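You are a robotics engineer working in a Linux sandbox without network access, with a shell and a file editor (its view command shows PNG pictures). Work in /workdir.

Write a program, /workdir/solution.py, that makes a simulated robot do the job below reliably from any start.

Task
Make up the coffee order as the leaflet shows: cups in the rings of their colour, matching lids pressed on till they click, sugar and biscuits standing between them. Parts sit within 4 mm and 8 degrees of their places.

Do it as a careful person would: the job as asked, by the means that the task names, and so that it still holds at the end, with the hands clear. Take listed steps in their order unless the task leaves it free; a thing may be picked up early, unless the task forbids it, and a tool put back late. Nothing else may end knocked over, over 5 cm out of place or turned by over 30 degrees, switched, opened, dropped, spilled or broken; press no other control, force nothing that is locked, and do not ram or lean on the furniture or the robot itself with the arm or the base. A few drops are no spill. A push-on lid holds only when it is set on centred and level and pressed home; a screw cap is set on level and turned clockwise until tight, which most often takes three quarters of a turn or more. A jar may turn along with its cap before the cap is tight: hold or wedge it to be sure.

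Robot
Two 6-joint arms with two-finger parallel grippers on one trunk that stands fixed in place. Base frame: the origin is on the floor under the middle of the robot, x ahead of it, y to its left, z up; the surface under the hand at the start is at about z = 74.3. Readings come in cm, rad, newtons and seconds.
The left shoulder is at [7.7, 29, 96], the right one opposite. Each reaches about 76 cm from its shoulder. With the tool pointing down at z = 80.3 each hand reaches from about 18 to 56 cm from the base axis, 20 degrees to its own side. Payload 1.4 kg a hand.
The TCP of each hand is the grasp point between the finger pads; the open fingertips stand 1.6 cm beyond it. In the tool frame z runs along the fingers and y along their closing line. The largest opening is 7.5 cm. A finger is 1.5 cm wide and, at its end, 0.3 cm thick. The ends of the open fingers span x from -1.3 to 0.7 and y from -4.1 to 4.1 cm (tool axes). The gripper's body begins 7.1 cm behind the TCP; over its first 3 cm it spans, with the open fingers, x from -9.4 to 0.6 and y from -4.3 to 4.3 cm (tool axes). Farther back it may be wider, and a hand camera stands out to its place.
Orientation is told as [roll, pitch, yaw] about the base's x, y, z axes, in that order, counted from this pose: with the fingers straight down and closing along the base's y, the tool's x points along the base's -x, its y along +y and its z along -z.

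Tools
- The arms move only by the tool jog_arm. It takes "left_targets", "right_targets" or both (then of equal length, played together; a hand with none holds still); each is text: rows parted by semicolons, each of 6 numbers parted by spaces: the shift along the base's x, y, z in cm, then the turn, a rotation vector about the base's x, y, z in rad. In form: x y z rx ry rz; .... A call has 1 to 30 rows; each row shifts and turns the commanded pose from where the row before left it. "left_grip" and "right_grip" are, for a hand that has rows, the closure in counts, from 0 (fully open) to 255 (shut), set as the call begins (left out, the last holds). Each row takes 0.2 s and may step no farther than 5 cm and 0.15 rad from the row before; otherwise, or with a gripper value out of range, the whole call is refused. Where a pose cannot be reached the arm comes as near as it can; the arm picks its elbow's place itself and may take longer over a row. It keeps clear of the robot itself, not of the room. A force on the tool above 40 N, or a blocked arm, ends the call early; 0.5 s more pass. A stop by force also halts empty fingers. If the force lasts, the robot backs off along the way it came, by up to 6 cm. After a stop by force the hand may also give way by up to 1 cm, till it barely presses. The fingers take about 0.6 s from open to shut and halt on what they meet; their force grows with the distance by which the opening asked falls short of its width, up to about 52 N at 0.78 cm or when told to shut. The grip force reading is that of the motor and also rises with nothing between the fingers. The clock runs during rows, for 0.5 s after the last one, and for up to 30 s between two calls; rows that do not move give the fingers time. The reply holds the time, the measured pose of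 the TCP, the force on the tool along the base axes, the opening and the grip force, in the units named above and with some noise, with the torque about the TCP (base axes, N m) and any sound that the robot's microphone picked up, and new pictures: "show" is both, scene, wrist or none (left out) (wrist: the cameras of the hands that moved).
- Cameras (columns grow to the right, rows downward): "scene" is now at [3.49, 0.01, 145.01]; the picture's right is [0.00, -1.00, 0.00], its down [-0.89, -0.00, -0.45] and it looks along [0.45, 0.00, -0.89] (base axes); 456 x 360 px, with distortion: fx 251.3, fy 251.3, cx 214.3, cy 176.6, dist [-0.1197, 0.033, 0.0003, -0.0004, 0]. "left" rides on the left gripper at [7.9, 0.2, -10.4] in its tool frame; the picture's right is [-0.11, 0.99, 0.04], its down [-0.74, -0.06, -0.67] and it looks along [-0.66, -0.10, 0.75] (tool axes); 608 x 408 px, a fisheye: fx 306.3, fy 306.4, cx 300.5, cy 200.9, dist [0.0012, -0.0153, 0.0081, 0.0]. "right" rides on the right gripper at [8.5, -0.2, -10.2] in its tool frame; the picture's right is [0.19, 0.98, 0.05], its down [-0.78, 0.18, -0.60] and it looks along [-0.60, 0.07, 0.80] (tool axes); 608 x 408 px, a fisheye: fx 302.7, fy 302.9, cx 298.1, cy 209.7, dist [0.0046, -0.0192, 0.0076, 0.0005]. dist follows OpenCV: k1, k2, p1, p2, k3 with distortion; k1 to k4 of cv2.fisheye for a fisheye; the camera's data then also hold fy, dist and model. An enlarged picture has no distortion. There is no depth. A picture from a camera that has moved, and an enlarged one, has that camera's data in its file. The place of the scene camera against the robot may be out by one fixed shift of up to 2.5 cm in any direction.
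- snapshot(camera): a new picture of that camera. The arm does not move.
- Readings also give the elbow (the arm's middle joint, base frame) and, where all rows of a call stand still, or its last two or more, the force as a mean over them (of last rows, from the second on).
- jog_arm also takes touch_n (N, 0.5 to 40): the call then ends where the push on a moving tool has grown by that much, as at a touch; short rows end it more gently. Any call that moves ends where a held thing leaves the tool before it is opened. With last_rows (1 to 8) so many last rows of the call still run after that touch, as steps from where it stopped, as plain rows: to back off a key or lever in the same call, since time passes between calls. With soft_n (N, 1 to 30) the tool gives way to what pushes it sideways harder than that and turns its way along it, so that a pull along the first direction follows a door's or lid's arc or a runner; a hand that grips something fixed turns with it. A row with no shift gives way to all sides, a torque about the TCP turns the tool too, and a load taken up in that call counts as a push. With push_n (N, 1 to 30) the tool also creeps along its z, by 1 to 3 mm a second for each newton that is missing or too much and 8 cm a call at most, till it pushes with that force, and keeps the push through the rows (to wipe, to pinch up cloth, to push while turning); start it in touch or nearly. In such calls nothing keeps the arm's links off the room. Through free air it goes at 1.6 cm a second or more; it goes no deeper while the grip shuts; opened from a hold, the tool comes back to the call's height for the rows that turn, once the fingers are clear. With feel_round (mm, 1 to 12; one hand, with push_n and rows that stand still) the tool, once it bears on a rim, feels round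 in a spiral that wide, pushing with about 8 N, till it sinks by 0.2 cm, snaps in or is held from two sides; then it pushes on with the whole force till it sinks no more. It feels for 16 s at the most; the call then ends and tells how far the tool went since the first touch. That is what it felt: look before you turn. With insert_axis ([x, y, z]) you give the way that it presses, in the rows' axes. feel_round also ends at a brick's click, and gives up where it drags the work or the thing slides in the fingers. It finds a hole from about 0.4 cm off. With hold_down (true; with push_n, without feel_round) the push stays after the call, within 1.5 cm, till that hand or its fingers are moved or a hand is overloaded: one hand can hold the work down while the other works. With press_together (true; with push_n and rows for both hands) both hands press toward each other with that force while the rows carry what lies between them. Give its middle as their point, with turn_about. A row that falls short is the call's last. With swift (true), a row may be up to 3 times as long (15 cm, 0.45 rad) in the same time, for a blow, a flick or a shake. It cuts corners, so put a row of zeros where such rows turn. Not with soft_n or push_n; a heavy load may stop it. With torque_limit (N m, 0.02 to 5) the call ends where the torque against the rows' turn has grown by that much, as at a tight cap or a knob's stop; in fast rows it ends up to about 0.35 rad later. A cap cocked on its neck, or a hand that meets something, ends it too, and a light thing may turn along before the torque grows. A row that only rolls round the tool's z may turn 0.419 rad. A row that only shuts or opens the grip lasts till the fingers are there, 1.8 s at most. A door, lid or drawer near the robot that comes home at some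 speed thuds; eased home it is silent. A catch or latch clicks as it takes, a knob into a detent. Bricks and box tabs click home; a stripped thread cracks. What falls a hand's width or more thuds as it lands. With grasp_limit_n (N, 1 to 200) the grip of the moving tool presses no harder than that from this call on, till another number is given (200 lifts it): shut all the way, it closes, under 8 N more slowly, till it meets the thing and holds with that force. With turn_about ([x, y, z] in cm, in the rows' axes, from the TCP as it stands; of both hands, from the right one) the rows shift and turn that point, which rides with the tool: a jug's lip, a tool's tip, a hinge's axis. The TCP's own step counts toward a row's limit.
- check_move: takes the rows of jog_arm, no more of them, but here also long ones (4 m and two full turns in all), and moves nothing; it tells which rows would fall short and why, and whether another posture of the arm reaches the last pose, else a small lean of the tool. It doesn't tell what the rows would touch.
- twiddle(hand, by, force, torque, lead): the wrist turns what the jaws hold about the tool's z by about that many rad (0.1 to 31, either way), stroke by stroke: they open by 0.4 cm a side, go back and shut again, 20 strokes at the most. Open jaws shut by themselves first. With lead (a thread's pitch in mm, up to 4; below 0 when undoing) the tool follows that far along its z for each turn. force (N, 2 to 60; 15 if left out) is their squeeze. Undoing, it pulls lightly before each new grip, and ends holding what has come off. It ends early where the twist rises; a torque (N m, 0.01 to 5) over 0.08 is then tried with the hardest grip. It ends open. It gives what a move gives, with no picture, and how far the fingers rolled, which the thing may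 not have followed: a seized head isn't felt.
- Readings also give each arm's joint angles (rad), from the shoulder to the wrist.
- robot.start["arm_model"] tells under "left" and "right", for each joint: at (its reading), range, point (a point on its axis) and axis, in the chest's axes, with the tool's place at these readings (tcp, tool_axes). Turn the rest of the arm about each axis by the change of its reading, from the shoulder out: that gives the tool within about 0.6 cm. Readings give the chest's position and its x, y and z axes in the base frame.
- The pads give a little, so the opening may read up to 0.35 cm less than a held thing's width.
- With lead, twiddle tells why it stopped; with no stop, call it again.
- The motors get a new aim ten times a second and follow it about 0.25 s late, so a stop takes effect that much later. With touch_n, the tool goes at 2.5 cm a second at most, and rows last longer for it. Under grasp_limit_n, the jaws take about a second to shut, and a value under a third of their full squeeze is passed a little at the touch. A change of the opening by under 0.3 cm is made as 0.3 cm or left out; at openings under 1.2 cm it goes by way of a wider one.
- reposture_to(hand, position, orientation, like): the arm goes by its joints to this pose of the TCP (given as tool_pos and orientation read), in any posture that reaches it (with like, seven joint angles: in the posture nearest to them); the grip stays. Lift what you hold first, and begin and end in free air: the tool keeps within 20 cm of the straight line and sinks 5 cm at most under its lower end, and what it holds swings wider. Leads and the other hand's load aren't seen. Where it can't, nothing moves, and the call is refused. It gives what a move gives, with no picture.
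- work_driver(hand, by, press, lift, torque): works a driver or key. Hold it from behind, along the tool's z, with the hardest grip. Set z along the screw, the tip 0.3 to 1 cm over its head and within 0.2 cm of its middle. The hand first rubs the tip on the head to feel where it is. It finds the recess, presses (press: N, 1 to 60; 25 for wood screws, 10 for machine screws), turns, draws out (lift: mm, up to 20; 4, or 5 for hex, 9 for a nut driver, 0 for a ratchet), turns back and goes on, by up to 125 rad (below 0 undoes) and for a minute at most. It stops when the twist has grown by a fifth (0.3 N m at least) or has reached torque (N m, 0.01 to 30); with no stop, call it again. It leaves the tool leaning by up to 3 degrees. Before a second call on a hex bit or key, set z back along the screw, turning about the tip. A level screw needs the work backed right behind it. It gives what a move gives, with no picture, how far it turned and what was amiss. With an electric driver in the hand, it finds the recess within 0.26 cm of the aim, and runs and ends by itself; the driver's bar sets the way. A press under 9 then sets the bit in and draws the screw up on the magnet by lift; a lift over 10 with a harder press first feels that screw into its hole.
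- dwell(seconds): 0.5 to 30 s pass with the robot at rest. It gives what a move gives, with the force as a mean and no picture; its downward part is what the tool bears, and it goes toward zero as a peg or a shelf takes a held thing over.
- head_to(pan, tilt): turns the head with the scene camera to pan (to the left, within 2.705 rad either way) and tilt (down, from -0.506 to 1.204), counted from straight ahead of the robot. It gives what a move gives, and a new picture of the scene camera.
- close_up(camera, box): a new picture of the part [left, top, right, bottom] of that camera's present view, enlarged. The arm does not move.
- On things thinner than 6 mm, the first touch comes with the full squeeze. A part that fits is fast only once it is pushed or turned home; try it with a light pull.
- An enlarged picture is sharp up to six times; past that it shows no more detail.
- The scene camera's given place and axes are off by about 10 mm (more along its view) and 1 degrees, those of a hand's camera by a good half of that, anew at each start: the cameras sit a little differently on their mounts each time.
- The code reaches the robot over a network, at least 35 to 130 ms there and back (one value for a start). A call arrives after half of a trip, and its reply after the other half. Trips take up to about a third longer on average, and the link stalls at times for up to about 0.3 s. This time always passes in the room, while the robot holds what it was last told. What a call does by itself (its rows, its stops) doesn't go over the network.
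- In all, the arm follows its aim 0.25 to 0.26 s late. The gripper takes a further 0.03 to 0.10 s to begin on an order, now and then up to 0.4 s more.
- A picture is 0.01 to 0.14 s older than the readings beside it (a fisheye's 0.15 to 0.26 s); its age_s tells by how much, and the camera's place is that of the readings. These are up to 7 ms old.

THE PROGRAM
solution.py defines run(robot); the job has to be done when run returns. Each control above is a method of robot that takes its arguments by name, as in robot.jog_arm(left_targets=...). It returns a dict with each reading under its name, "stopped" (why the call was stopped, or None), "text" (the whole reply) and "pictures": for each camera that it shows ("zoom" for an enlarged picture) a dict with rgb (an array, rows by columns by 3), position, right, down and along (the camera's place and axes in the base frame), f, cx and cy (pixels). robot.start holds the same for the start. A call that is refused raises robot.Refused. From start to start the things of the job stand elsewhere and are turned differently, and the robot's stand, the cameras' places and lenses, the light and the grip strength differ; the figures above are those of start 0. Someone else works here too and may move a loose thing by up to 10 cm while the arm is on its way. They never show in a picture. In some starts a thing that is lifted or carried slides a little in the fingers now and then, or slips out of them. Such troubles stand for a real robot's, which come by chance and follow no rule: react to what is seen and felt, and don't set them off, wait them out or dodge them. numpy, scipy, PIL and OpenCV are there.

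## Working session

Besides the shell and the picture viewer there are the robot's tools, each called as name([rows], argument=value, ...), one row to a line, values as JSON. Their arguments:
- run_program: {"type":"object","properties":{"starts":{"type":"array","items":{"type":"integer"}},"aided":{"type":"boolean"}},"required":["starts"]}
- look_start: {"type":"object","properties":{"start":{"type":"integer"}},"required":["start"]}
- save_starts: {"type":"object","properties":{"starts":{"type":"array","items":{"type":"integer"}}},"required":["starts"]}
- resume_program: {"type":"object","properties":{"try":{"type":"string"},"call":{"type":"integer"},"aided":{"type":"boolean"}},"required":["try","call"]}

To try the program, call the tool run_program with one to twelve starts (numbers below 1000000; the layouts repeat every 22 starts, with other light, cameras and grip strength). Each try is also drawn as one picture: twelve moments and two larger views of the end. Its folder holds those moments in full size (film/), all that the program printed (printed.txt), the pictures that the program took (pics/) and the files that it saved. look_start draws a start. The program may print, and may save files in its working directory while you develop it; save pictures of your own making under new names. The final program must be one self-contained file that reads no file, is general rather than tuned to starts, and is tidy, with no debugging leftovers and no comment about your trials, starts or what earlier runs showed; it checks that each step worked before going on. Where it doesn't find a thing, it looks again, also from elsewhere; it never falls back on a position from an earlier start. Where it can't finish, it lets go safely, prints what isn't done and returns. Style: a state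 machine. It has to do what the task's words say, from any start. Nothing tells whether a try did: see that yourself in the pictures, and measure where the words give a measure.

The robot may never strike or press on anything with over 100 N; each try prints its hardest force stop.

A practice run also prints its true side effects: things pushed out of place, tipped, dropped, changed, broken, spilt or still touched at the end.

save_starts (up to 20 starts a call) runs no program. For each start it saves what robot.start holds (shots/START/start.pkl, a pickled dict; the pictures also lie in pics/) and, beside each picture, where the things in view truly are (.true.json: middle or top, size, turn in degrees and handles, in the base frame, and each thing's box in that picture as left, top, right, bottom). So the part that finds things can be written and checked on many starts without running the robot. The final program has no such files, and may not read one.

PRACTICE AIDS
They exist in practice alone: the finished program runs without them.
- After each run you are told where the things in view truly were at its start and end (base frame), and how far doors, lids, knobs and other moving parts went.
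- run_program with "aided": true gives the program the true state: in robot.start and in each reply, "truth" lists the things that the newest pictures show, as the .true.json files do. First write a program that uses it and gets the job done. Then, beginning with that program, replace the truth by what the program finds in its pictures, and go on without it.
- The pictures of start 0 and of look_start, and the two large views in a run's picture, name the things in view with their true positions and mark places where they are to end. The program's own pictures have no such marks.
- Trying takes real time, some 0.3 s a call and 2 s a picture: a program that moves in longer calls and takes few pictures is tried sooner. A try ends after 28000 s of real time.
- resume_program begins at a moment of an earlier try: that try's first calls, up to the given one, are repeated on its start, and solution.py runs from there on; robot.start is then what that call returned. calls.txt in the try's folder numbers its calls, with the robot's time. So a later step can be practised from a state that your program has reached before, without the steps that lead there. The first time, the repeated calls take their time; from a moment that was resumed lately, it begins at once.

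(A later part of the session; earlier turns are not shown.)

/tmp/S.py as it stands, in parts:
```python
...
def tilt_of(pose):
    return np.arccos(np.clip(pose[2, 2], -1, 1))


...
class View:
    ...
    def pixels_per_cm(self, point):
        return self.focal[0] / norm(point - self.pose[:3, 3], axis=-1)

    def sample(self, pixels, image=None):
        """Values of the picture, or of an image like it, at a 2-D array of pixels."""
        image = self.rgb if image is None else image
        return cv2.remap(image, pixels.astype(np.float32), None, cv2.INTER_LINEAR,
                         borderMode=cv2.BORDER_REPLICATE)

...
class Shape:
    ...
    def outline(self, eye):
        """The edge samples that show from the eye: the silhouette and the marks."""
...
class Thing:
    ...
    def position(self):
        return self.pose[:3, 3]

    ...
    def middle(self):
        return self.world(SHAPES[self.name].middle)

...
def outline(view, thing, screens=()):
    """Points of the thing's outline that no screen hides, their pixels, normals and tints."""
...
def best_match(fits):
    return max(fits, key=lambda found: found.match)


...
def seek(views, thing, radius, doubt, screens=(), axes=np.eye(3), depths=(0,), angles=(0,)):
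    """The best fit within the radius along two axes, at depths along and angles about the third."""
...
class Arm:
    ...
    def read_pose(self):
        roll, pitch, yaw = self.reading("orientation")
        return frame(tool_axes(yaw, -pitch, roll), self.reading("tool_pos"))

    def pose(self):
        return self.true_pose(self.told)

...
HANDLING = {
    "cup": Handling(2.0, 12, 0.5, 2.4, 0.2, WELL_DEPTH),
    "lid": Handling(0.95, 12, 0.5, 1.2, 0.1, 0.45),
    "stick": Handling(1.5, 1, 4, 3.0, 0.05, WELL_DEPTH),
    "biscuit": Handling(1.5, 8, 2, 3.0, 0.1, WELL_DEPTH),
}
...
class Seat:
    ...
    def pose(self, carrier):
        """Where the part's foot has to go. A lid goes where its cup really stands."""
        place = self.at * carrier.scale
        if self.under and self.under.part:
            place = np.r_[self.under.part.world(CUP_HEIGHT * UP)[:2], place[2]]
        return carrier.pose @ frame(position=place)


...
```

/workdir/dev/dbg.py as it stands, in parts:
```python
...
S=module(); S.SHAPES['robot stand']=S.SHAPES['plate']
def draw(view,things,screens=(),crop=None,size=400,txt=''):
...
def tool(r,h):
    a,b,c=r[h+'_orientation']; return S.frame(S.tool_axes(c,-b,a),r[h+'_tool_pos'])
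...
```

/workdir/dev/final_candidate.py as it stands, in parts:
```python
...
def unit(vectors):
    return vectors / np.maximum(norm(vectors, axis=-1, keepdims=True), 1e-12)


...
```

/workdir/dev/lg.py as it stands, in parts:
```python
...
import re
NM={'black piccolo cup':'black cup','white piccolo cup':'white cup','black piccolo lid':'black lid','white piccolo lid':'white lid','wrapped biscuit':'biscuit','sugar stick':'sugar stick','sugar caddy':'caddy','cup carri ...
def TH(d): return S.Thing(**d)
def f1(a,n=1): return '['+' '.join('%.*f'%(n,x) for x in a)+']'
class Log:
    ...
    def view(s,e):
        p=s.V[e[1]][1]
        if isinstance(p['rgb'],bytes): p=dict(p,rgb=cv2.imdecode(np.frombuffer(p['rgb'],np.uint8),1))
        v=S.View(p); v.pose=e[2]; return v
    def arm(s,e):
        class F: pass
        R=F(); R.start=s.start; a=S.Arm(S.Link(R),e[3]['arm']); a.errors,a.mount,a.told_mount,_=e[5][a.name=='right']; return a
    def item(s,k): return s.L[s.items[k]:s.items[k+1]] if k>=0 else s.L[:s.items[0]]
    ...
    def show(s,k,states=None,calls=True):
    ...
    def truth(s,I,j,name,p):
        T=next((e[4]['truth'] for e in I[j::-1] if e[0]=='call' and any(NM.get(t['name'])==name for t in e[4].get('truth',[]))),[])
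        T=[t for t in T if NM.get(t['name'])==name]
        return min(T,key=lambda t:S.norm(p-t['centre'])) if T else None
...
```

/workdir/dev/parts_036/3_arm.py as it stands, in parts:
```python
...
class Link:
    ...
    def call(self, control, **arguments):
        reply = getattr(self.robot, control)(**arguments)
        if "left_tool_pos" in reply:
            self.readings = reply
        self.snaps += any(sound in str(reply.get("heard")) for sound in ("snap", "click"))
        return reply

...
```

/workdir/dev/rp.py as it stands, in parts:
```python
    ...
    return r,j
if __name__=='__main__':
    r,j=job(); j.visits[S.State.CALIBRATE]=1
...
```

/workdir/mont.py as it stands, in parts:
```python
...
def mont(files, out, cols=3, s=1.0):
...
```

View /workdir/v/a.png

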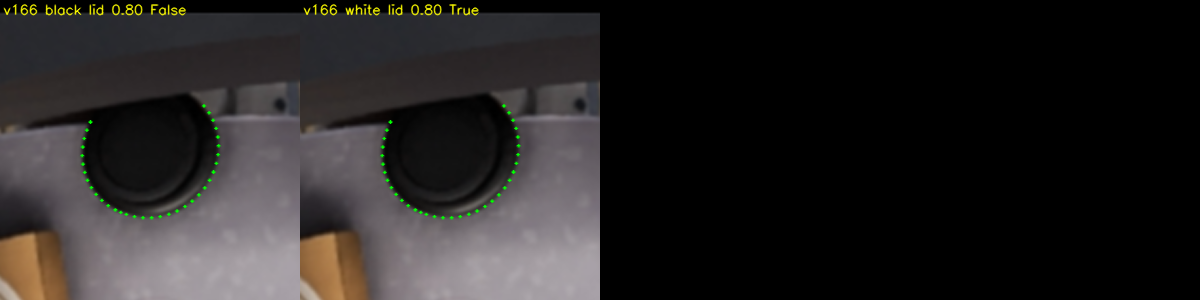

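```bash
cd /workdir/dev && export OMP_NUM_THREADS=1 && python - <<'E'
from lg import *
g=Log('39:312'); g.show(13,states=('put_back','carry','aim','insert','release','grasp'))
g.show(14,states=('grasp',)); g.show(15,states=('approach','grasp',))
ims=[cv2.resize(np.clip(g.view(e).rgb,0,255).astype(np.uint8)[...,::-1],(608,408)) for e in g.item(13) if e[0]=='fit' and e[3]['name']=='carrier'][-1:]
E
python - <<'E'
from lg import *
g=Log('39:447'); g.show(7,states=('aim','insert',))
E
```

```text
#13 call 593 white lid right merit 0.0 lean 29 at [16.2 -22.3] hd -6 -> [27.2 -2.7] hd -8
-- grasp
599 [-0.48 0.06 -0.88]  -> [16.70 -22.44 3.38] F [-0 0 0] w6.26 g0 T[15.8 -22.5 75.2]0 
600 [-0.47 0.06 -0.86]  -> [16.26 -22.41 2.56] F [-0 -1 1] w6.27 g0 T[15.8 -22.5 75.2]0 
601 [0.00 0.00 0.00] {'grasp_limit_n': 12, 'grip': 255} -> [15.82 -22.40 2.73] F [0 0 2] w5.23 g14 T[15.4 -22.5 75.2]0 
602 [0.12 -0.00 1.43]  -> [16.14 -22.33 3.25] F [-1 0 -1] w5.23 g14 T[15.7 -22.4 75.7]1 {'right hand out of reach, approached as far as the arm can': "row 5 (row 5: the arm would meet the robot's body; short by 0.4 cm and 0.0 rad)"}
603 [6.47 -0.14 -0.03]  -> [22.63 -22.20 3.41] F [-0 -0 1] w5.23 g13 T[22.2 -22.1 75.9]1 
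604 [0.18 0.03 2.58]  -> [22.78 -22.25 5.72] F [0 -0 -1] w5.23 g14 T[22.4 -22.3 78.2]1 
605 [-0.01 -0.03 6.45]  -> [22.79 -22.20 12.14] F [0 -0 -0] w5.23 g14 T[22.3 -22.3 84.6]1 
     v202 white lid m0.57 n21 d[0.14 0.04 -0.77] r[0.0 0.1 -0.0] at [21.94 -22.10 8.87]
     v202 white lid m0.57 n21 d[0.14 0.04 -0.77] r[0.0 0.1 -0.0] at [21.94 -22.10 8.87]
     v202 white lid m1.00 n36 d[0.20 -0.01 0.13] r[-1.7 -18.8 -0.0] at [22.00 -22.15 9.77]
     v202 white lid m0.97 n37 d[0.22 -0.01 0.07] r[-0.8 -16.2 -0.1] at [22.02 -22.16 9.71]
     v202 white lid m1.00 n36 d[0.24 -0.01 0.03] r[-0.9 -13.2 -0.0] at [22.04 -22.15 9.67]
     v202 white lid m1.00 n36 d[0.25 -0.01 0.01] r[-0.7 -12.0 -0.0] at [22.05 -22.16 9.65]
     v202 white lid m1.00 n36 d[0.26 -0.01 -0.06] r[-0.4 -8.2 -0.0] at [22.06 -22.16 9.59]
     v202 white lid m1.00 n35 d[0.27 -0.02 -0.05] r[-0.2 -3.2 0.0] at [22.07 -22.16 9.60]
     v202 white lid m1.00 n35 d[0.28 -0.02 -0.01] r[0.2 -0.2 -0.0] at [22.08 -22.16 9.63]
     v202 white lid m1.00 n37 d[0.28 -0.02 0.05] r[0.5 2.8 -0.0] at [22.08 -22.16 9.70]
     v202 white lid m1.00 n37 d[0.29 -0.02 0.08] r[0.9 4.8 0.0] at [22.09 -22.16 9.73]
     v202 white lid m0.97 n36 d[0.31 -0.02 0.17] r[1.1 8.2 -0.0] at [22.11 -22.16 9.82]
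     v202 white lid m0.97 n35 d[0.32 -0.02 0.22] r[1.3 9.9 -0.0] at [22.12 -22.17 9.87]
     v202 white lid m0.94 n34 d[0.32 -0.02 0.27] r[1.5 11.2 -0.0] at [22.12 -22.17 9.92]
     v202 white lid m0.83 n29 d[0.20 -0.01 -0.08] r[3.3 20.7 0.1] at [22.00 -22.15 9.57]
     v202 white lid m0.55 n21 d[-0.09 -0.06 -0.04] r[0.0 0.0 0.0] at [21.71 -22.20 9.61]
-- carry
607 [3.96 19.91 -0.15]  -> [27.19 -2.50 12.11] F [-1 -2 0] w5.23 g14 T[26.5 -2.5 84.6]1 
-- aim
609 [0.70 -0.35 -1.32]  -> [27.71 -2.77 11.04] F [-5 -2 1] w5.23 g14 T[26.6 -2.6 83.7]10 {'right hand out of reach, approached as far as the arm can': 'row 4 (row 4: joint 4 at its end (1 is at the shoulder); short by 0.3 cm and 0.052 rad)'}
     v204 carrier m0.99 n86 d[-0.26 -0.16 0.21] r[0.1 -0.0 -0.2] at [33.56 2.32 0.21]
611 [-0.57 0.11 -0.50]  -> [27.09 -2.88 10.30] F [1 0 -0] w5.23 g14 T[26.1 -2.8 82.9]11 
     v205 carrier m0.99 n82 d[-0.11 0.13 0.04] r[0.1 -0.1 0.0] at [33.45 2.45 0.24]
613 [0.08 0.17 -0.68]  -> [27.09 -2.57 9.89] F [-2 -2 1] w5.23 g14 T[26.1 -2.5 82.5]11 
     v206 carrier m0.99 n79 d[-0.01 -0.01 -0.01] r[0.1 -0.1 0.0] at [33.44 2.45 0.24]
615 [0.12 -0.53 -0.74]  -> [27.19 -2.80 9.74] F [-5 -2 4] w5.23 g14 T[26.1 -2.6 82.4]11 
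     v207 carrier m1.00 n80 d[0.12 -0.17 -0.05] r[0.0 -0.1 -0.3] at [33.57 2.27 0.19]
-- insert
617 [0.00 -0.05 -1.01]  -> [27.25 -2.84 9.71] F [0 1 6] w5.23 g14 T[26.1 -2.7 82.4]11 
618 [-0.02 0.02 -0.50]  -> [27.27 -2.83 9.63] F [-2 -0 8] w5.23 g14 T[26.1 -2.7 82.4]11 
619 [-0.02 0.02 -0.50]  -> [27.30 -2.79 9.63] F [-1 -1 11] w5.23 g14 T[26.2 -2.6 82.4]11 
620 [-0.01 0.02 -0.50]  -> [27.34 -2.81 9.59] F [-0 0 12] w5.23 g13 T[26.2 -2.6 82.4]11 
621 [0.05 0.20 2.97]  -> [27.24 -2.79 9.73] F [-5 -4 1] w5.23 g14 T[26.2 -2.6 82.4]11 
622 [0.02 -0.06 2.25]  -> [27.15 -2.86 11.31] F [2 0 -0] w5.23 g14 T[26.1 -2.7 83.9]11 
623 [0.00 -0.01 0.67]  -> [27.09 -2.93 11.84] F [1 0 -1] w5.23 g13 T[26.0 -2.8 84.5]11 
-- aim
625 [0.23 0.02 -1.27]  -> [26.97 -3.04 11.89] F [-1 -0 -0] w5.23 g14 T[25.8 -2.9 84.5]11 {'right hand out of reach, approached as far as the arm can': 'row 2 (row 2: joint 4 at its end (1 is at the shoulder); short by 0.5 cm and 0.052 rad)'}
     v209 carrier m0.99 n78 d[-0.27 -0.15 0.21] r[0.1 -0.0 -0.3] at [33.55 2.33 0.21]
627 [0.24 0.38 -1.66]  -> [27.20 -2.79 10.41] F [-1 -0 -0] w5.23 g13 T[26.1 -2.7 83.1]11 
     v210 carrier m0.99 n80 d[-0.04 0.02 0.02] r[0.1 -0.1 -0.2] at [33.51 2.35 0.23]
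629 [-0.15 -0.09 -0.66]  -> [27.10 -2.85 9.88] F [-0 -1 2] w5.23 g14 T[26.0 -2.7 82.5]11 
     v211 carrier m0.99 n80 d[-0.01 0.02 -0.01] r[0.1 -0.1 -0.2] at [33.50 2.37 0.22]
631 [0.19 0.15 -0.61]  -> [27.24 -2.74 9.78] F [-3 -2 4] w5.23 g14 T[26.2 -2.6 82.5]11 
     v212 carrier m0.99 n83 d[-0.06 0.01 -0.01] r[-0.0 -0.0 -0.1] at [33.44 2.38 0.21]
-- insert
633 [-0.22 -0.10 -1.14]  -> [27.23 -2.77 9.73] F [0 -0 7] w5.23 g13 T[26.2 -2.6 82.4]11 
634 [-0.00 0.00 -0.50]  -> [27.24 -2.77 9.70] F [-1 -1 8] w5.23 g13 T[26.2 -2.6 82.4]11 
635 [-0.00 0.00 -0.50]  -> [27.22 -2.74 9.66] F [-0 -1 10] w5.23 g13 T[26.2 -2.6 82.4]11 
636 [-0.00 0.00 -0.50]  -> [27.27 -2.64 9.61] F [-0 -0 10] w5.23 g14 T[26.2 -2.6 82.4]11 
637 [0.24 0.07 3.30]  -> [27.24 -2.79 9.87] F [1 1 0] w5.23 g13 T[26.1 -2.6 82.5]12 
638 [0.05 -0.07 2.08]  -> [27.08 -2.93 11.40] F [-2 -1 -0] w5.23 g14 T[26.0 -2.8 84.0]11 
639 [0.01 -0.01 0.55]  -> [27.10 -2.94 11.41] F [1 0 0] w5.23 g14 T[26.0 -2.8 84.0]11 {'right hand out of reach, approached as far as the arm can': 'row 2 (row 2: joint 4 at its end (1 is at the shoulder); short by 0.6 cm and 0.0 rad)'}
640 [0.05 0.02 0.79]  -> [27.10 -2.90 11.95] F [1 1 -0] w5.23 g14 T[26.0 -2.8 84.6]11 
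-- put_back
-- carry
641 [4.23 -22.62 -0.49]  -> [31.21 -25.06 12.18] F [2 0 -0] w5.23 g14 T[30.7 -25.0 84.6]1 
-- aim
643 [0.07 -0.02 -4.41]  -> [31.32 -25.26 7.98] F [-2 1 1] w5.23 g13 T[30.5 -25.1 80.6]13 
644 [0.15 0.12 -2.52]  -> [31.33 -25.24 5.67] F [-2 -1 1] w5.23 g14 T[30.5 -25.1 78.3]13 
645 [0.04 -0.04 -1.33]  -> [31.56 -25.24 4.37] F [0 -0 0] w5.23 g14 T[30.7 -25.1 77.0]13 
646 [-0.40 0.07 -0.63]  -> [31.26 -25.23 3.75] F [0 0 1] w5.23 g14 T[30.4 -25.1 76.4]13 
647 [0.27 -0.05 -0.60]  -> [31.38 -25.26 3.22] F [-2 1 1] w5.23 g13 T[30.5 -25.1 75.9]12 
648 [-0.04 0.09 -0.68]  -> [31.29 -25.20 3.04] F [-1 1 2] w5.22 g13 T[30.5 -25.1 75.7]9 
-- insert
649 [0.08 -0.17 -1.01]  -> [31.27 -25.29 2.97] F [-2 -1 7] w5.22 g12 T[30.4 -25.2 75.6]6 
650 [-0.00 0.01 -0.50]  -> [31.29 -25.32 3.00] F [-3 -1 10] w5.22 g12 T[30.4 -25.2 75.7]7 
651 [-0.00 0.00 -0.50]  -> [31.31 -25.35 3.01] F [-4 -1 12] w5.22 g13 T[30.5 -25.2 75.7]7 
-- release
652 [0.01 0.00 3.18]  -> [31.19 -25.30 3.21] F [2 0 0] w5.22 g13 T[30.3 -25.2 75.8]7 
653 [0.00 0.00 0.00] {'grip': 42} -> [31.18 -25.33 3.22] F [0 0 -0] w6.21 g0 T[30.4 -25.2 75.2]0 
654 [-0.13 -0.04 5.03]  -> [31.17 -25.28 8.01] F [2 1 -1] w6.21 g0 T[30.4 -25.2 75.2]0 
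655 [0.17 -0.02 6.03]  -> [31.28 -25.24 8.87] F [2 -0 -1] w6.21 g0 T[30.4 -25.2 75.2]0 {'right hand out of reach, approached as far as the arm can': 'row 4 (row 4: joint 4 at its end (1 is at the shoulder); short by 1.0 cm and 0.0 rad)'}
#14 call 659 white lid right merit 1.8 lean 15 at [30.4 -25.3] hd 33 -> [26.1 -2.7] hd 52
-- grasp
668 [-0.00 0.02 -1.01]  -> [30.20 -25.21 2.73] F [1 0 1] w6.30 g0 T[30.4 -25.2 75.2]0 
669 [-0.00 0.00 -0.17]  -> [30.10 -25.24 2.46] F [-0 -0 1] w6.30 g0 T[30.4 -25.2 75.2]0 
670 [0.00 0.00 0.00] {'grasp_limit_n': 12, 'grip': 255} -> [30.13 -25.21 2.53] F [-0 -0 -1] w6.00 g0 T[30.4 -25.2 75.2]0 {'stopped': 'stopped in row 1 (right hand): the force on the tool passed its limit at 40 N (the readings are from after the stop); the commanded pose is now the measured one'}
671 [0.00 0.00 0.00] {'grasp_limit_n': 12, 'grip': 255} -> [30.12 -25.21 2.53] F [0 0 -1] w5.30 g10 T[30.4 -25.2 75.2]0 
672 [0.12 -0.01 2.58]  -> [30.14 -25.20 4.81] F [-0 -0 -1] w5.30 g9 T[30.4 -25.2 77.4]0 
673 [-0.03 -0.08 7.06]  -> [30.20 -25.26 11.89] F [0 0 -1] w5.30 g10 T[30.4 -25.2 84.5]0 
     v220 white lid m0.98 n46 d[0.00 0.03 -0.06] r[0.1 0.0 0.0] at [30.34 -25.17 9.43]
     v220 white lid m0.98 n46 d[0.00 0.03 -0.06] r[0.1 0.0 0.0] at [30.34 -25.17 9.43]
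     v220 white lid m0.67 n31 d[0.35 0.41 -0.50] r[3.7 -4.6 -0.1] at [30.69 -24.78 8.99]
     v220 white lid m0.72 n33 d[0.33 0.40 -0.48] r[3.5 -3.9 -0.1] at [30.67 -24.80 9.01]
     v220 white lid m0.83 n38 d[0.40 0.50 -0.58] r[4.0 -4.2 -0.2] at [30.73 -24.70 8.91]
     v220 white lid m0.78 n35 d[0.31 0.38 -0.46] r[3.4 -3.3 -0.1] at [30.65 -24.82 9.03]
     v220 white lid m0.98 n46 d[0.02 0.04 -0.08] r[0.4 -0.1 -0.0] at [30.36 -25.16 9.41]
     v220 white lid m0.98 n46 d[0.02 0.04 -0.08] r[0.4 -0.1 -0.0] at [30.36 -25.16 9.41]
     v220 white lid m0.98 n46 d[0.01 0.03 -0.07] r[0.2 0.1 0.0] at [30.35 -25.17 9.42]
     v220 white lid m0.98 n46 d[-0.01 0.02 -0.05] r[0.1 0.2 0.0] at [30.33 -25.18 9.44]
     v220 white lid m0.78 n35 d[0.41 0.47 -0.19] r[-6.9 6.9 -0.2] at [30.74 -24.73 9.30]
     v220 white lid m0.76 n34 d[0.36 0.44 -0.15] r[-7.5 6.9 -0.3] at [30.70 -24.76 9.34]
     v220 white lid m0.67 n30 d[0.41 0.51 -0.42] r[-9.1 8.7 -0.4] at [30.75 -24.69 9.07]
     v220 white lid m0.70 n32 d[0.31 0.37 -0.15] r[-11.3 11.9 -0.6] at [30.65 -24.83 9.34]
     v220 white lid m0.65 n30 d[0.45 0.66 -0.03] r[-11.9 19.3 0.0] at [30.78 -24.53 9.46]
     v220 white lid m0.98 n46 d[0.00 0.03 -0.06] r[0.1 0.0 0.0] at [30.34 -25.17 9.43]
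#15 call 724 black lid left merit 0.5 lean 18 at [17.5 17.1] hd -4 -> [33.8 11.6] hd 4
-- approach
725 [-6.98 0.06 -0.32] {'grip': 42} -> [20.10 16.89 14.13] F [-0 1 -1] w6.30 g0 T[16.8 16.8 75.2]0 
726 [-0.94 0.04 -6.80]  -> [19.13 16.92 7.29] F [1 1 0] w6.30 g0 T[16.8 16.8 75.2]0 
727 [-0.54 0.13 -1.59]  -> [18.52 17.11 5.67] F [1 1 0] w6.30 g0 T[16.8 16.8 75.2]0 
728 [-0.32 -0.21 -0.89]  -> [18.20 17.07 4.78] F [-0 -1 1] w6.30 g0 T[16.8 16.8 75.2]0 
729 [-0.14 -0.05 -0.61]  -> [18.02 17.05 4.15] F [-0 0 1] w6.30 g0 T[16.8 16.8 75.2]0 
-- grasp
730 [-0.30 0.02 -0.94]  -> [17.78 17.05 3.18] F [1 0 0] w6.30 g0 T[16.8 16.8 75.2]0 
731 [-0.19 0.01 -0.60]  -> [17.58 17.06 2.57] F [1 1 0] w6.30 g0 T[16.8 16.8 75.2]0 
732 [0.00 0.00 0.00] {'grasp_limit_n': 12, 'grip': 255} -> [17.47 16.98 2.58] F [0 0 0] w5.26 g9 T[16.7 16.7 75.2]0 
733 [0.24 -0.09 1.44]  -> [17.56 16.96 3.78] F [0 1 -1] w5.26 g9 T[16.8 16.7 76.3]0 
734 [4.80 0.16 -0.14]  -> [21.68 17.16 4.15] F [-2 0 2] w5.26 g9 T[20.8 16.9 76.7]2 
735 [0.15 -0.06 2.55]  -> [22.57 16.86 6.08] F [0 0 -1] w5.26 g8 T[21.7 16.6 78.6]0 
736 [0.02 0.05 5.87]  -> [22.50 16.93 12.03] F [0 -0 -1] w5.26 g8 T[21.6 16.7 84.6]0 
     v239 black lid m1.00 n39 d[0.04 -0.00 -0.07] r[0.0 0.1 -0.0] at [21.78 17.02 9.40]
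     v239 black lid m1.00 n39 d[0.04 -0.00 -0.07] r[0.0 0.1 -0.0] at [21.78 17.02 9.40]
     v239 black lid m0.95 n38 d[-0.06 -0.00 -0.18] r[-4.4 -26.9 0.5] at [21.67 17.02 9.29]
     v239 black lid m0.85 n34 d[-0.01 0.01 -0.26] r[-4.8 -22.2 0.6] at [21.73 17.02 9.20]
     v239 black lid m0.76 n29 d[0.01 0.00 -0.31] r[-3.4 -19.6 0.2] at [21.75 17.02 9.15]
     v239 black lid m0.90 n36 d[0.04 0.00 -0.24] r[-1.0 -7.1 0.1] at [21.78 17.02 9.23]
     v239 black lid m1.00 n39 d[0.04 -0.00 -0.17] r[-0.2 -4.0 0.0] at [21.78 17.01 9.29]
     v239 black lid m1.00 n39 d[0.04 -0.00 -0.09] r[0.1 -0.7 0.0] at [21.78 17.01 9.37]
     v239 black lid m1.00 n39 d[0.05 0.00 -0.04] r[0.2 1.2 -0.0] at [21.78 17.02 9.43]
     v239 black lid m1.00 n39 d[0.05 0.00 -0.01] r[0.2 2.0 -0.0] at [21.79 17.02 9.45]
     v239 black lid m1.00 n39 d[0.05 0.00 0.02] r[0.3 3.0 -0.0] at [21.79 17.02 9.49]
     v239 black lid m1.00 n39 d[0.05 0.00 0.04] r[0.3 3.5 -0.0] at [21.79 17.02 9.50]
     v239 black lid m1.00 n39 d[0.05 0.01 0.08] r[0.3 4.7 -0.0] at [21.78 17.02 9.55]
     v239 black lid m0.97 n38 d[0.05 0.01 0.13] r[0.2 5.9 -0.1] at [21.78 17.03 9.60]
     v239 black lid m0.90 n35 d[0.04 0.02 0.17] r[0.1 6.9 -0.1] at [21.78 17.03 9.64]
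     v239 black lid m1.00 n39 d[0.04 -0.00 -0.07] r[0.0 0.1 0.0] at [21.78 17.02 9.40]
#7 call 347 white lid right merit 0.5 lean 18 at [26.9 -31.1] hd -6 -> [22.6 -34.5] hd 12
-- aim
363 [1.79 0.26 -3.84]  -> [23.89 -34.33 7.53] F [-2 0 0] w5.26 g9 T[22.5 -34.8 80.0]32 
364 [0.06 0.24 -2.48]  -> [23.98 -34.17 5.45] F [-2 -0 2] w5.26 g9 T[22.6 -34.7 78.0]32 
365 [-0.13 -0.24 -1.48]  -> [24.00 -34.29 5.45] F [-2 0 8] w5.26 g8 T[22.6 -34.7 78.0]32 
366 [-0.11 0.33 -2.12]  -> [24.15 -34.08 5.70] F [1 1 18] w5.26 g8 T[22.7 -34.5 78.4]34 
367 [-0.23 -0.37 -3.02]  -> [24.10 -34.14 5.97] F [3 5 31] w5.26 g8 T[22.9 -34.6 79.0]37 
368 [-0.06 -0.01 -4.03]  -> [23.83 -33.99 8.19] F [1 1 -1] w5.26 g8 T[22.2 -34.5 81.0]44 {'stopped': 'stopped in row 5 (right hand): the force on the tool passed its limit at 43 N (the readings are from after the stop); the commanded pose is now the measured one'}
369 [-0.04 0.00 1.01]  -> [23.89 -34.12 6.88] F [0 0 0] w5.26 g9 T[22.3 -34.6 79.6]41 {'right hand out of reach, approached as far as the arm can': 'row 3 (row 3: joint 4 at its end (1 is at the shoulder); short by 0.5 cm and 0.0 rad)'}
370 [-3.91 -0.12 0.01]  -> [20.51 -34.16 6.62] F [2 1 -2] w5.26 g8 T[19.0 -34.7 79.3]43 
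-- insert
371 [-0.31 0.27 -5.46]  -> [20.39 -34.04 5.73] F [4 2 19] w5.26 g8 T[18.9 -34.6 78.7]60 
372 [-0.00 -0.00 -0.50]  -> [20.48 -34.07 5.77] F [2 1 19] w5.26 g7 T[19.0 -34.6 78.8]60 
373 [-0.00 -0.00 -0.50]  -> [20.59 -34.04 5.72] F [-1 0 19] w5.26 g8 T[19.0 -34.6 78.8]60 {'the right forearm leant on something, up to 9 N': ''}
374 [-0.00 -0.00 -0.50]  -> [20.61 -34.02 5.67] F [-6 -0 19] w5.26 g8 T[19.0 -34.6 78.8]60 {'the right forearm leant on something, up to 20 N': ''}
375 [1.03 -0.02 5.79]  -> [20.73 -34.01 5.90] F [-1 0 -0] w5.26 g8 T[19.1 -34.6 78.8]60 {'the right forearm leant on something, up to 21 N': ''}
376 [0.00 0.00 0.00] {'grip': 42} -> [20.72 -34.02 5.91] F [0 0 1] w6.25 g0 T[15.4 -34.5 74.5]0 
377 [6.81 1.61 3.50]  -> [22.45 -33.53 6.26] F [-1 -1 0] w6.25 g0 T[15.4 -34.5 74.5]0 {'right hand out of reach, approached as far as the arm can': 'row 6 (row 6: joint 4 at its end (1 is at the shoulder); short by 1.4 cm and 0.0 rad)'}
378 [-0.03 0.03 7.96]  -> [22.25 -33.51 6.46] F [1 0 -1] w6.25 g0 T[15.4 -34.5 74.5]0 {'right hand out of reach, approached as far as the arm can': 'row 3 (row 3: joint 4 at its end (1 is at the shoulder); short by 0.6 cm and 0.0 rad)'}
```

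View /workdir/runs/039_start312/film.png

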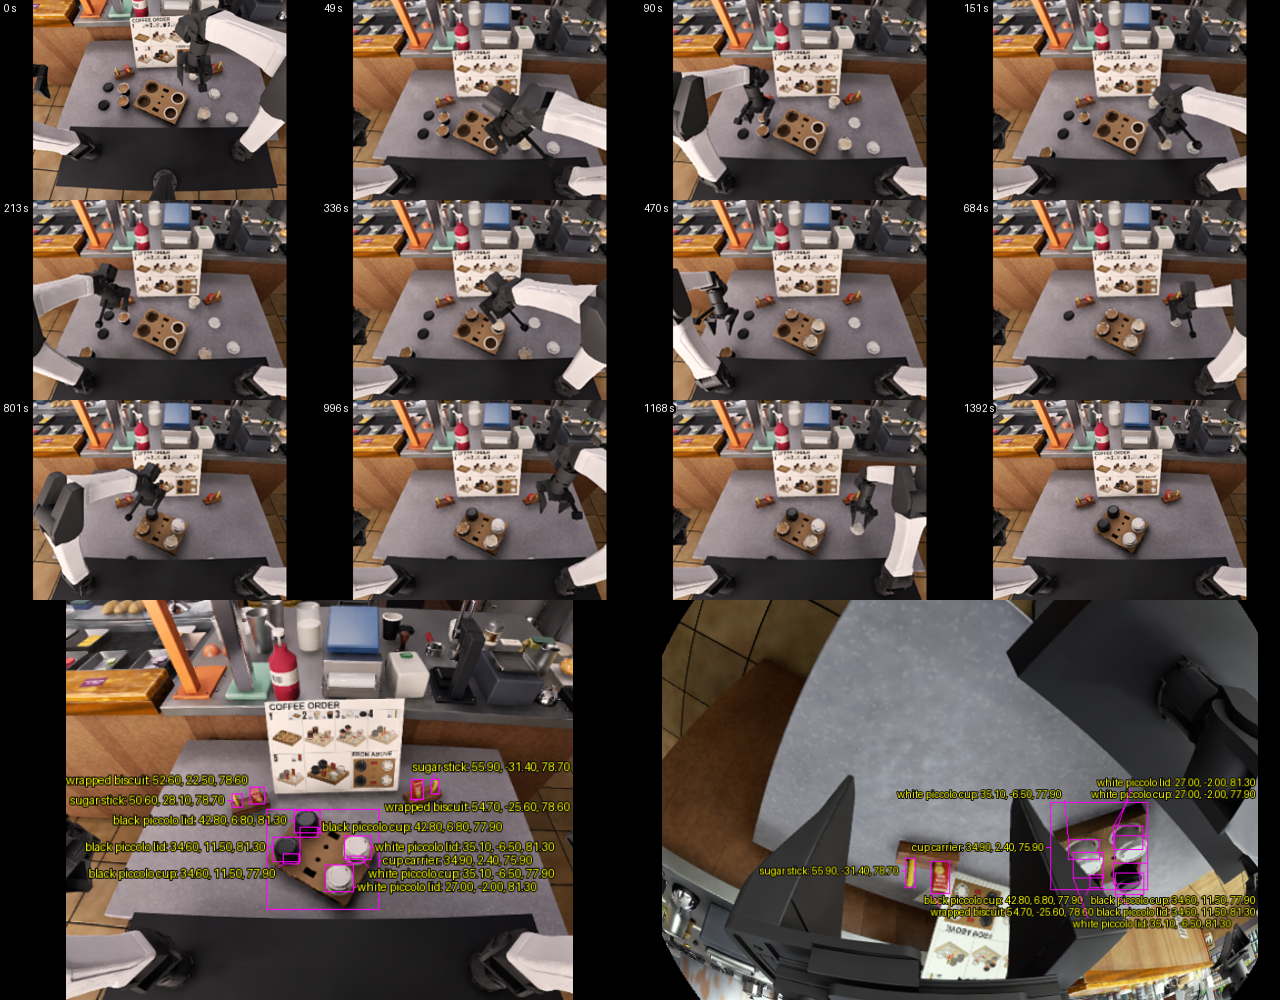

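```bash
cd /workdir/dev && export OMP_NUM_THREADS=1 && cat > t146.py <<'E'
from lg import *
from multiprocessing import Pool
def feats(view,thing,screens):
    points,pixels,normals,_=S.outline(view,thing,screens)
    steps=normals*view.pixels_per_cm(thing.position)
    inside,outside=view.sample(np.array([pixels-0.3*steps,pixels+1.2*steps])).mean(2)
    old=np.median(inside[points[:,2]<=np.quantile(points[:,2],.25)])/np.median(outside)
    new=np.median(inside[points[:,2]<=max(np.quantile(points[:,2],.25),points[:,2].min()+.7)])/np.median(outside)
    return old,new,np.median(inside)/np.median(outside)
def one(d):
    r=d.split('/')[-2].replace('_start',':'); g=Log(r); out=[]
    known=[]
    for k in range(len(g.items)-1):
        I=g.item(k)
        if any(e[0]=='state' and e[2]=='carry' for e in I): known.append((g.items[k],TH(I[0][3]['part'])))
    for i,e in enumerate(g.L):
        if e[0]=='scan' and e[3]['name'].split()[-1] in('lid','cup'):
            v=None
            for s,t in e[5]:
                t=TH(t); m=[x for j,x in known if j>i and x.kind==t.kind and S.norm(x.position-t.position)<1.2]
                if s>.35 and m:
                    v=v or g.view(e); nm=m[0].name
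                    if r=='039:447' and S.norm(t.position[:2]-(17.6,18.8))<2: nm='black lid'
                    out.append((r,e[1],nm,t.name,v.fisheye,*feats(v,t,[TH(x) for x in e[4]])))
    return out
if __name__=='__main__':
    with Pool(2) as P: O=sum(P.map(one,sorted(glob.glob('/workdir/runs/03[2-9]_start*/log.pkl'))),[])
    for nm in('black lid','white lid','black cup','white cup'):
        for fe in(False,True):
            A=np.array([o[5:] for o in O if o[2]==nm and o[4]==fe])
            if len(A): print(nm,'hand' if fe else 'head',len(A),*[f1(np.quantile(A[:,c],(0,.02,.5,.98,1)),2) for c in range(3)])
E
python t146.py; cat > t147.py <<'E'
from lg import *
from multiprocessing import Pool
def one(d):
    r=d.split('/')[-2].replace('_start',':'); g=Log(r); out=[]; L=[e for e in g.L]; n=0
    for i,e in enumerate(L):
        if e[0]=='state': st=e
        if e[0]=='call' and 'left_tool_pos' in e[4]: rd=e
        if e[0]=='fit' and L[i+1][0]=='fit' and all(x[0]=='seek' for x in L[i+2:i+15]) and len(L)>i+15:
            n+=1; part=TH(e[3]); found=S.best_match([TH(e[5]),TH(L[i+1][5])]); h=S.HANDLING[part.kind]
            pick=lambda slid,found:max([x for x in slid if S.norm(x.position-part.position)<h.slide and x.match>found.match+.08 and x.seen>found.seen],key=S.worth,default=found)
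            slid=[TH(x[5]) for x in L[i+2:i+15]]; old=pick(slid,found)
            if found.match>.92: continue
            a=g.arm(st); a.link.readings=rd[4]; a.told=a.read_pose(); tool=a.pose()
            views=[g.view(e)]+[g.view((0,k,p)) for k,p in e[7]]; sc=[TH(t) for t in e[4]]
            s0=S.seek(views,part,h.slide,e[6],sc,tool[:3,[2,0,1]],depths=(-.15,0,.15))
            new=pick(slid,pick([s0],found))
            if new is not old or (old is not found and part.kind=='lid'):
                T=g.truth(L,i,part.name.replace('held','sugar'),part.middle())
                ds=lambda x:'m%.2f n%d %s t%.0f'%(x.match,x.seen,f1(x.position-part.position,2),np.degrees(S.tilt_of(x.pose)))
                out.append('%s c%d %s %s l%.0f | %s | old %s | new %s | T%s'%(r,rd[1],st[2][:4],part.name,np.degrees(np.arccos(-tool[2,2])),'m%.2f'%found.match,ds(old),ds(new) if new is not old else '=',T and T.get('tilt')))
    return n,out
if __name__=='__main__':
    N=0
    with Pool(2) as P:
        for n,o in P.imap(one,sorted(glob.glob('/workdir/runs/03[2-9]_start*/log.pkl'))):
            N+=n
            for x in o: print(x,flush=True)
    print(N)
E
python t147.py
```

```text
black lid head 939 [0.03 0.04 0.15 0.43 0.65] [0.20 0.21 0.31 0.45 0.59] [0.24 0.25 0.35 0.49 0.59]
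black lid hand 13 [0.32 0.33 0.43 0.75 0.75] [0.08 0.08 0.11 0.38 0.44] [0.08 0.08 0.11 0.22 0.23]
white lid head 878 [0.68 0.84 1.41 1.86 2.06] [1.00 1.15 1.53 1.95 2.03] [1.00 1.18 1.53 1.95 2.03]
white lid hand 11 [1.27 1.33 1.68 1.95 1.98] [1.27 1.33 1.66 1.80 1.81] [1.25 1.30 1.61 1.78 1.81]
black cup head 340 [0.02 0.03 0.04 0.08 0.11] [0.02 0.03 0.05 0.09 0.11] [0.27 0.32 0.90 1.44 2.05]
black cup hand 9 [0.06 0.06 0.12 1.72 1.79] [0.06 0.06 0.11 1.71 1.79] [0.38 0.39 0.60 1.63 1.69]
white cup head 546 [0.45 0.52 0.81 1.32 1.56] [0.49 0.54 0.83 1.34 1.56] [0.82 0.83 1.32 1.71 1.78]
white cup hand 8 [1.03 1.04 1.26 1.35 1.35] [0.87 0.87 1.13 1.25 1.25] [1.17 1.17 1.34 1.66 1.67]
038:442 c566 meas white lid l12 | m0.61 | old m0.95 n37 [-0.04 -0.01 0.17] t8 | new = | T1
038:443 c527 meas white lid l5 | m0.61 | old m0.98 n41 [-0.09 0.02 0.15] t8 | new = | T1
038:444 c132 meas white cup l20 | m0.88 | old m0.99 n66 [0.16 0.08 0.33] t1 | new m0.99 n66 [0.16 0.08 0.33] t1 | T1
038:444 c342 gras white lid l6 | m0.65 | old m0.95 n42 [0.05 -0.02 0.13] t8 | new = | T0
038:444 c513 gras white lid l6 | m0.69 | old m0.98 n41 [-0.14 0.01 0.02] t6 | new = | T0
038:445 c432 meas white lid l12 | m0.66 | old m0.95 n37 [0.05 -0.00 0.12] t8 | new = | T0
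039:312 c369 meas white lid l18 | m0.82 | old m1.00 n38 [-0.08 0.00 -0.10] t31 | new m0.95 n38 [0.04 0.01 -0.06] t0 | T0
039:312 c605 gras white lid l29 | m0.57 | old m1.00 n37 [0.28 -0.02 0.05] t3 | new m1.00 n35 [0.28 -0.02 -0.01] t0 | T1
039:312 c607 meas white lid l29 | m0.57 | old m1.00 n38 [0.23 -0.02 0.06] t15 | new m1.00 n35 [0.27 -0.02 0.01] t0 | T1
039:312 c623 meas white lid l41 | m0.54 | old m1.00 n38 [0.23 -0.03 0.05] t5 | new m1.00 n35 [0.27 -0.03 -0.04] t12 | T11
039:312 c641 meas white lid l29 | m0.54 | old m1.00 n38 [0.23 -0.04 0.03] t14 | new m1.00 n35 [0.27 -0.04 -0.02] t0 | T1
039:447 c361 meas white lid l18 | m0.87 | old m1.00 n39 [-0.04 -0.02 -0.09] t32 | new = | T1
039:7 c539 gras white lid l18 | m0.76 | old m0.92 n34 [0.37 -0.01 0.08] t6 | new = | T0
257
```

```bash
cd /workdir/dev && export OMP_NUM_THREADS=1 && ls -d ../runs/*/log.pkl | cut -d/ -f3 | cut -c1-3 | uniq -c | tr '\n' ' '; cat > t148.py <<'E'
from lg import *
from multiprocessing import Pool
def one(d):
    r=d.split('/')[-2].replace('_start',':'); out=[]; n=0
    try: g=Log(r)
    except Exception: return 0,[]
    L=g.L
    for i,e in enumerate(L):
        if e[0]=='state': st=e; 
        if e[0]=='call' and 'left_tool_pos' in e[4]: rd=e
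        if e[0]=='fit' and len(L)>i+15 and all(x[0]=='seek' for x in L[i+1:i+14]) and 'lid' in e[3]['name']:
            n+=1; part=TH(e[3]); found=TH(e[5]); h=S.HANDLING[part.kind]
            pick=lambda slid,found:max([x for x in slid if S.norm(x.position-part.position)<h.slide and x.match>found.match+.08 and x.seen>found.seen],key=S.worth,default=found)
            slid=[TH(x[5]) for x in L[i+1:i+14]]; old=pick(slid,found)
            if old is not found:
                T=g.truth(L,i,part.name,part.middle()); k=max(k for k,x in enumerate(g.items) if x<=i)
                seq=''.join(x[2][0] for x in g.item(k) if x[0]=='state')
                out.append('%s c%d %s %s l%.0f m%.2f -> m%.2f %s t%.0f T%s %s | %s'%(r,rd[1],st[2][:4],part.name[:5],np.degrees(np.arccos(-st[3]['grasp'][2,2])),found.match,old.match,f1(old.position-part.position,1),np.degrees(S.tilt_of(old.pose)),T and T.get('tilt'),seq[:14],' '.join('%d:%d'%(np.degrees(S.tilt_of(x.pose)),100*x.match) for x in slid[::2])))
    return n,out
if __name__=='__main__':
    N=0
    with Pool(2) as P:
        for n,o in P.imap(one,sorted(glob.glob('/workdir/runs/0[23]*_start*/log.pkl'))):
            N+=n
            for x in o: print(x,flush=True)
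    print(N)
E
python t148.py; python - <<'E'
from t146 import *
O=sum((one(d) for d in sorted(glob.glob('/workdir/runs/03[89]_start*/log.pkl'))),[]); ims=[]
for o in O:
    if 'cup' in o[2] and o[4] and (o[2]==o[3] or o[5]>1.5):
        g=Log(o[0]); e=next(e for e in g.L if e[0]=='scan' and e[1]==o[1] and e[3]['name']==o[3]); v=g.view(e); sc=[TH(x) for x in e[4]]
        t=next(TH(t) for s,t in e[5] if abs(feats(v,TH(t),sc)[0]-o[5])<1e-6); P=S.outline(v,t,sc)[0][:,2]-t.position[2]
        ims.append(draw(v,[t],sc,crop=2,size=220,txt='%s %.2f low %.2f'%(o[2][:5],o[5],(P<4).mean())))
mont(ims,'/workdir/v/a.png',5)
E
```

```text
      6 010       2 011       6 012       8 013      12 014       6 015       6 016      10 017      11 018      10 019       6 020      12 021      10 022      11 023       8 024       8 026       6 027       6 028      12 032      12 033      12 034      12 035       6 038       6 039 038:442 c566 meas white l12 m0.61 -> m0.95 [-0.0 -0.0 0.2] t8 T1 agcmaisc | 27:76 5:58 3:69 5:89 7:94 8:89 22:78
038:443 c527 meas white l6 m0.61 -> m0.98 [-0.1 0.0 0.1] t8 T1 agcmaisc | 20:73 0:71 4:82 6:90 7:97 8:95 19:69
038:444 c342 gras white l6 m0.65 -> m0.95 [0.0 -0.0 0.1] t8 T0 agcmaisc | 17:68 11:75 4:80 6:90 7:90 14:72 25:62
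038:444 c513 gras white l6 m0.69 -> m0.98 [-0.1 0.0 0.0] t6 T0 agcmaircsf | 21:71 7:65 4:83 6:97 7:95 8:92 22:77
038:445 c432 meas white l12 m0.66 -> m0.95 [0.1 -0.0 0.1] t8 T0 agcmaisc | 22:82 8:50 3:82 6:91 7:94 8:92 20:76
039:312 c369 meas white l18 m0.82 -> m1.00 [-0.1 0.0 -0.1] t31 T0 agcmaibsc | 31:97 27:92 1:97 3:97 5:97 6:95 20:73
039:312 c605 gras white l29 m0.57 -> m1.00 [0.3 -0.0 0.1] t3 T1 agcmaimaipcmai | 18:100 13:100 8:100 0:100 4:100 9:97 20:82
039:312 c607 meas white l29 m0.57 -> m1.00 [0.2 -0.0 0.1] t15 T1 agcmaimaipcmai | 18:100 14:100 9:97 0:100 5:100 9:97 21:88
039:312 c623 meas white l29 m0.54 -> m1.00 [0.2 -0.0 0.1] t5 T11 agcmaimaipcmai | 7:94 1:100 2:100 11:100 17:100 21:97 32:88
039:312 c641 meas white l29 m0.54 -> m1.00 [0.2 -0.0 0.0] t14 T1 agcmaimaipcmai | 18:100 13:100 8:100 0:100 5:100 10:97 27:73
039:447 c361 meas white l18 m0.87 -> m1.00 [-0.0 -0.0 -0.1] t32 T1 agcmaisc | 31:100 19:60 1:94 4:97 5:97 6:97 22:67
039:7 c539 gras white l18 m0.76 -> m0.92 [0.4 -0.0 0.1] t6 T0 agcmaircsf | 29:71 14:78 6:70 7:78 5:91 10:83 24:64
129
```

View /workdir/v/a.png

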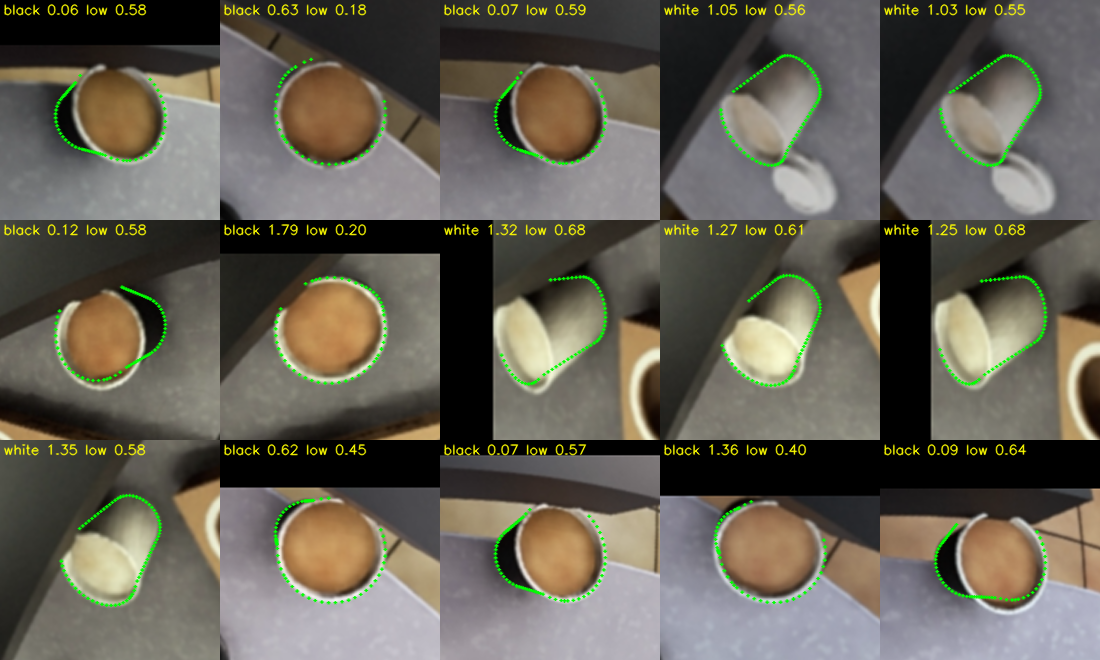

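```bash
cd /workdir/dev && export OMP_NUM_THREADS=1 && diff <(sed -n '/def see_held/,/def shut/p' ../runs/035_start457/solution.py) <(sed -n '/def see_held/,/def shut/p' final_candidate.py); cat > t149.py <<'E'
from lg import *
from multiprocessing import Pool
def one(d):
    r=d.split('/')[-2].replace('_start',':'); out=[]
    try: g=Log(r)
    except Exception: return []
    for k in range(len(g.items)-1):
        I=g.item(k); p=I[0][3]; nm=p['part']['name']
        if S.tilt_of(p['part']['pose'])>.1: continue
        j=next((j for j,e in enumerate(I) if e[0]=='state' and e[2]=='aim'),None)
        if j is None: continue
        c=next(e for e in I[j::-1] if e[0]=='call' and 'left_tool_pos' in e[4]); P=np.array(c[4][p['arm']+'_tool_pos'])
        T=g.truth(I,j,nm,P)
        if T and 'tilt' in T and S.norm(P-T['centre'])<6: out.append((nm.split()[-1],T['tilt'],r,k))
    return out
if __name__=='__main__':
    with Pool(2) as P: O=sum(P.map(one,sorted(glob.glob('/workdir/runs/0*_start*/log.pkl'))),[])
    for kind in('cup','lid','stick','biscuit'):
        A=[o for o in O if o[0]==kind]; print(kind,len(A),[o[1:] for o in A if o[1]>3])
E
python t149.py; python - <<'E'
from t146 import *
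O=sum((one(d) for d in sorted(glob.glob('/workdir/runs/03[89]_start*/log.pkl'))),[]); R=[]; G={}
for o in O:
    if o[2]=='black cup':
        g=G.setdefault(o[0],None) or Log(o[0]); G[o[0]]=g; e=next(e for e in g.L if e[0]=='scan' and e[1]==o[1] and e[3]['name']==o[3]); v=g.view(e); sc=[TH(x) for x in e[4]]
        t=next(TH(t) for s,t in e[5] if abs(feats(v,TH(t),sc)[0]-o[5])<1e-6)
        R.append((round(float(np.degrees(np.arccos(S.unit(v.pose[:3,3]-t.position)[2]))),1),round(float(o[5]),2),'H' if o[4] else ''))
print(sorted(R)[:30])
E
```

```text
9,12c9,13
<         slid = seek(views, part, handling.slide, doubts(0.3, 0.3, 4, yaw), screens, faces,
<                     depths=(-0.15, 0, 0.15), angles=np.arange(-24, 25, 4) * DEG)
<         if slid.match > found.match + 0.08 and slid.seen > found.seen:
<             found = slid
---
>         slid = [seek(views, part, handling.slide, doubts(0.3, 0.3, 4, yaw), screens, faces,
>                      depths=(-0.15, 0, 0.15), angles=[angle * DEG]) for angle in range(-24, 25, 4)]
>         better = [each for each in slid if norm(each.position - part.position) < handling.slide
>                   and each.match > found.match + 0.08 and each.seen > found.seen]
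>         found = max(better, key=worth, default=found)
cup 391 [(6, '020:156', 1)]
lid 361 [(4, '038:440', 11)]
stick 0 []
biscuit 162 [(4, '012:23', 14), (4, '017:93', 12)]
[(12.6, 0.63, 'H'), (13.1, 1.79, 'H'), (14.6, 1.36, 'H'), (15.6, 0.62, 'H'), (20.9, 0.03, ''), (20.9, 0.03, ''), (20.9, 0.04, ''), (21.3, 0.07, 'H'), (22.4, 0.06, 'H'), (22.5, 0.03, ''), (22.5, 0.03, ''), (22.5, 0.03, ''), (22.5, 0.03, ''), (22.5, 0.03, ''), (22.5, 0.04, ''), (22.5, 0.04, ''), (22.5, 0.04, ''), (22.6, 0.04, ''), (22.9, 0.03, ''), (23.1, 0.05, ''), (23.1, 0.06, ''), (23.1, 0.06, ''), (23.2, 0.02, ''), (23.2, 0.03, ''), (23.2, 0.03, ''), (23.8, 0.07, 'H'), (24.5, 0.04, ''), (24.5, 0.04, ''), (25.2, 0.05, ''), (25.3, 0.12, 'H')]
```

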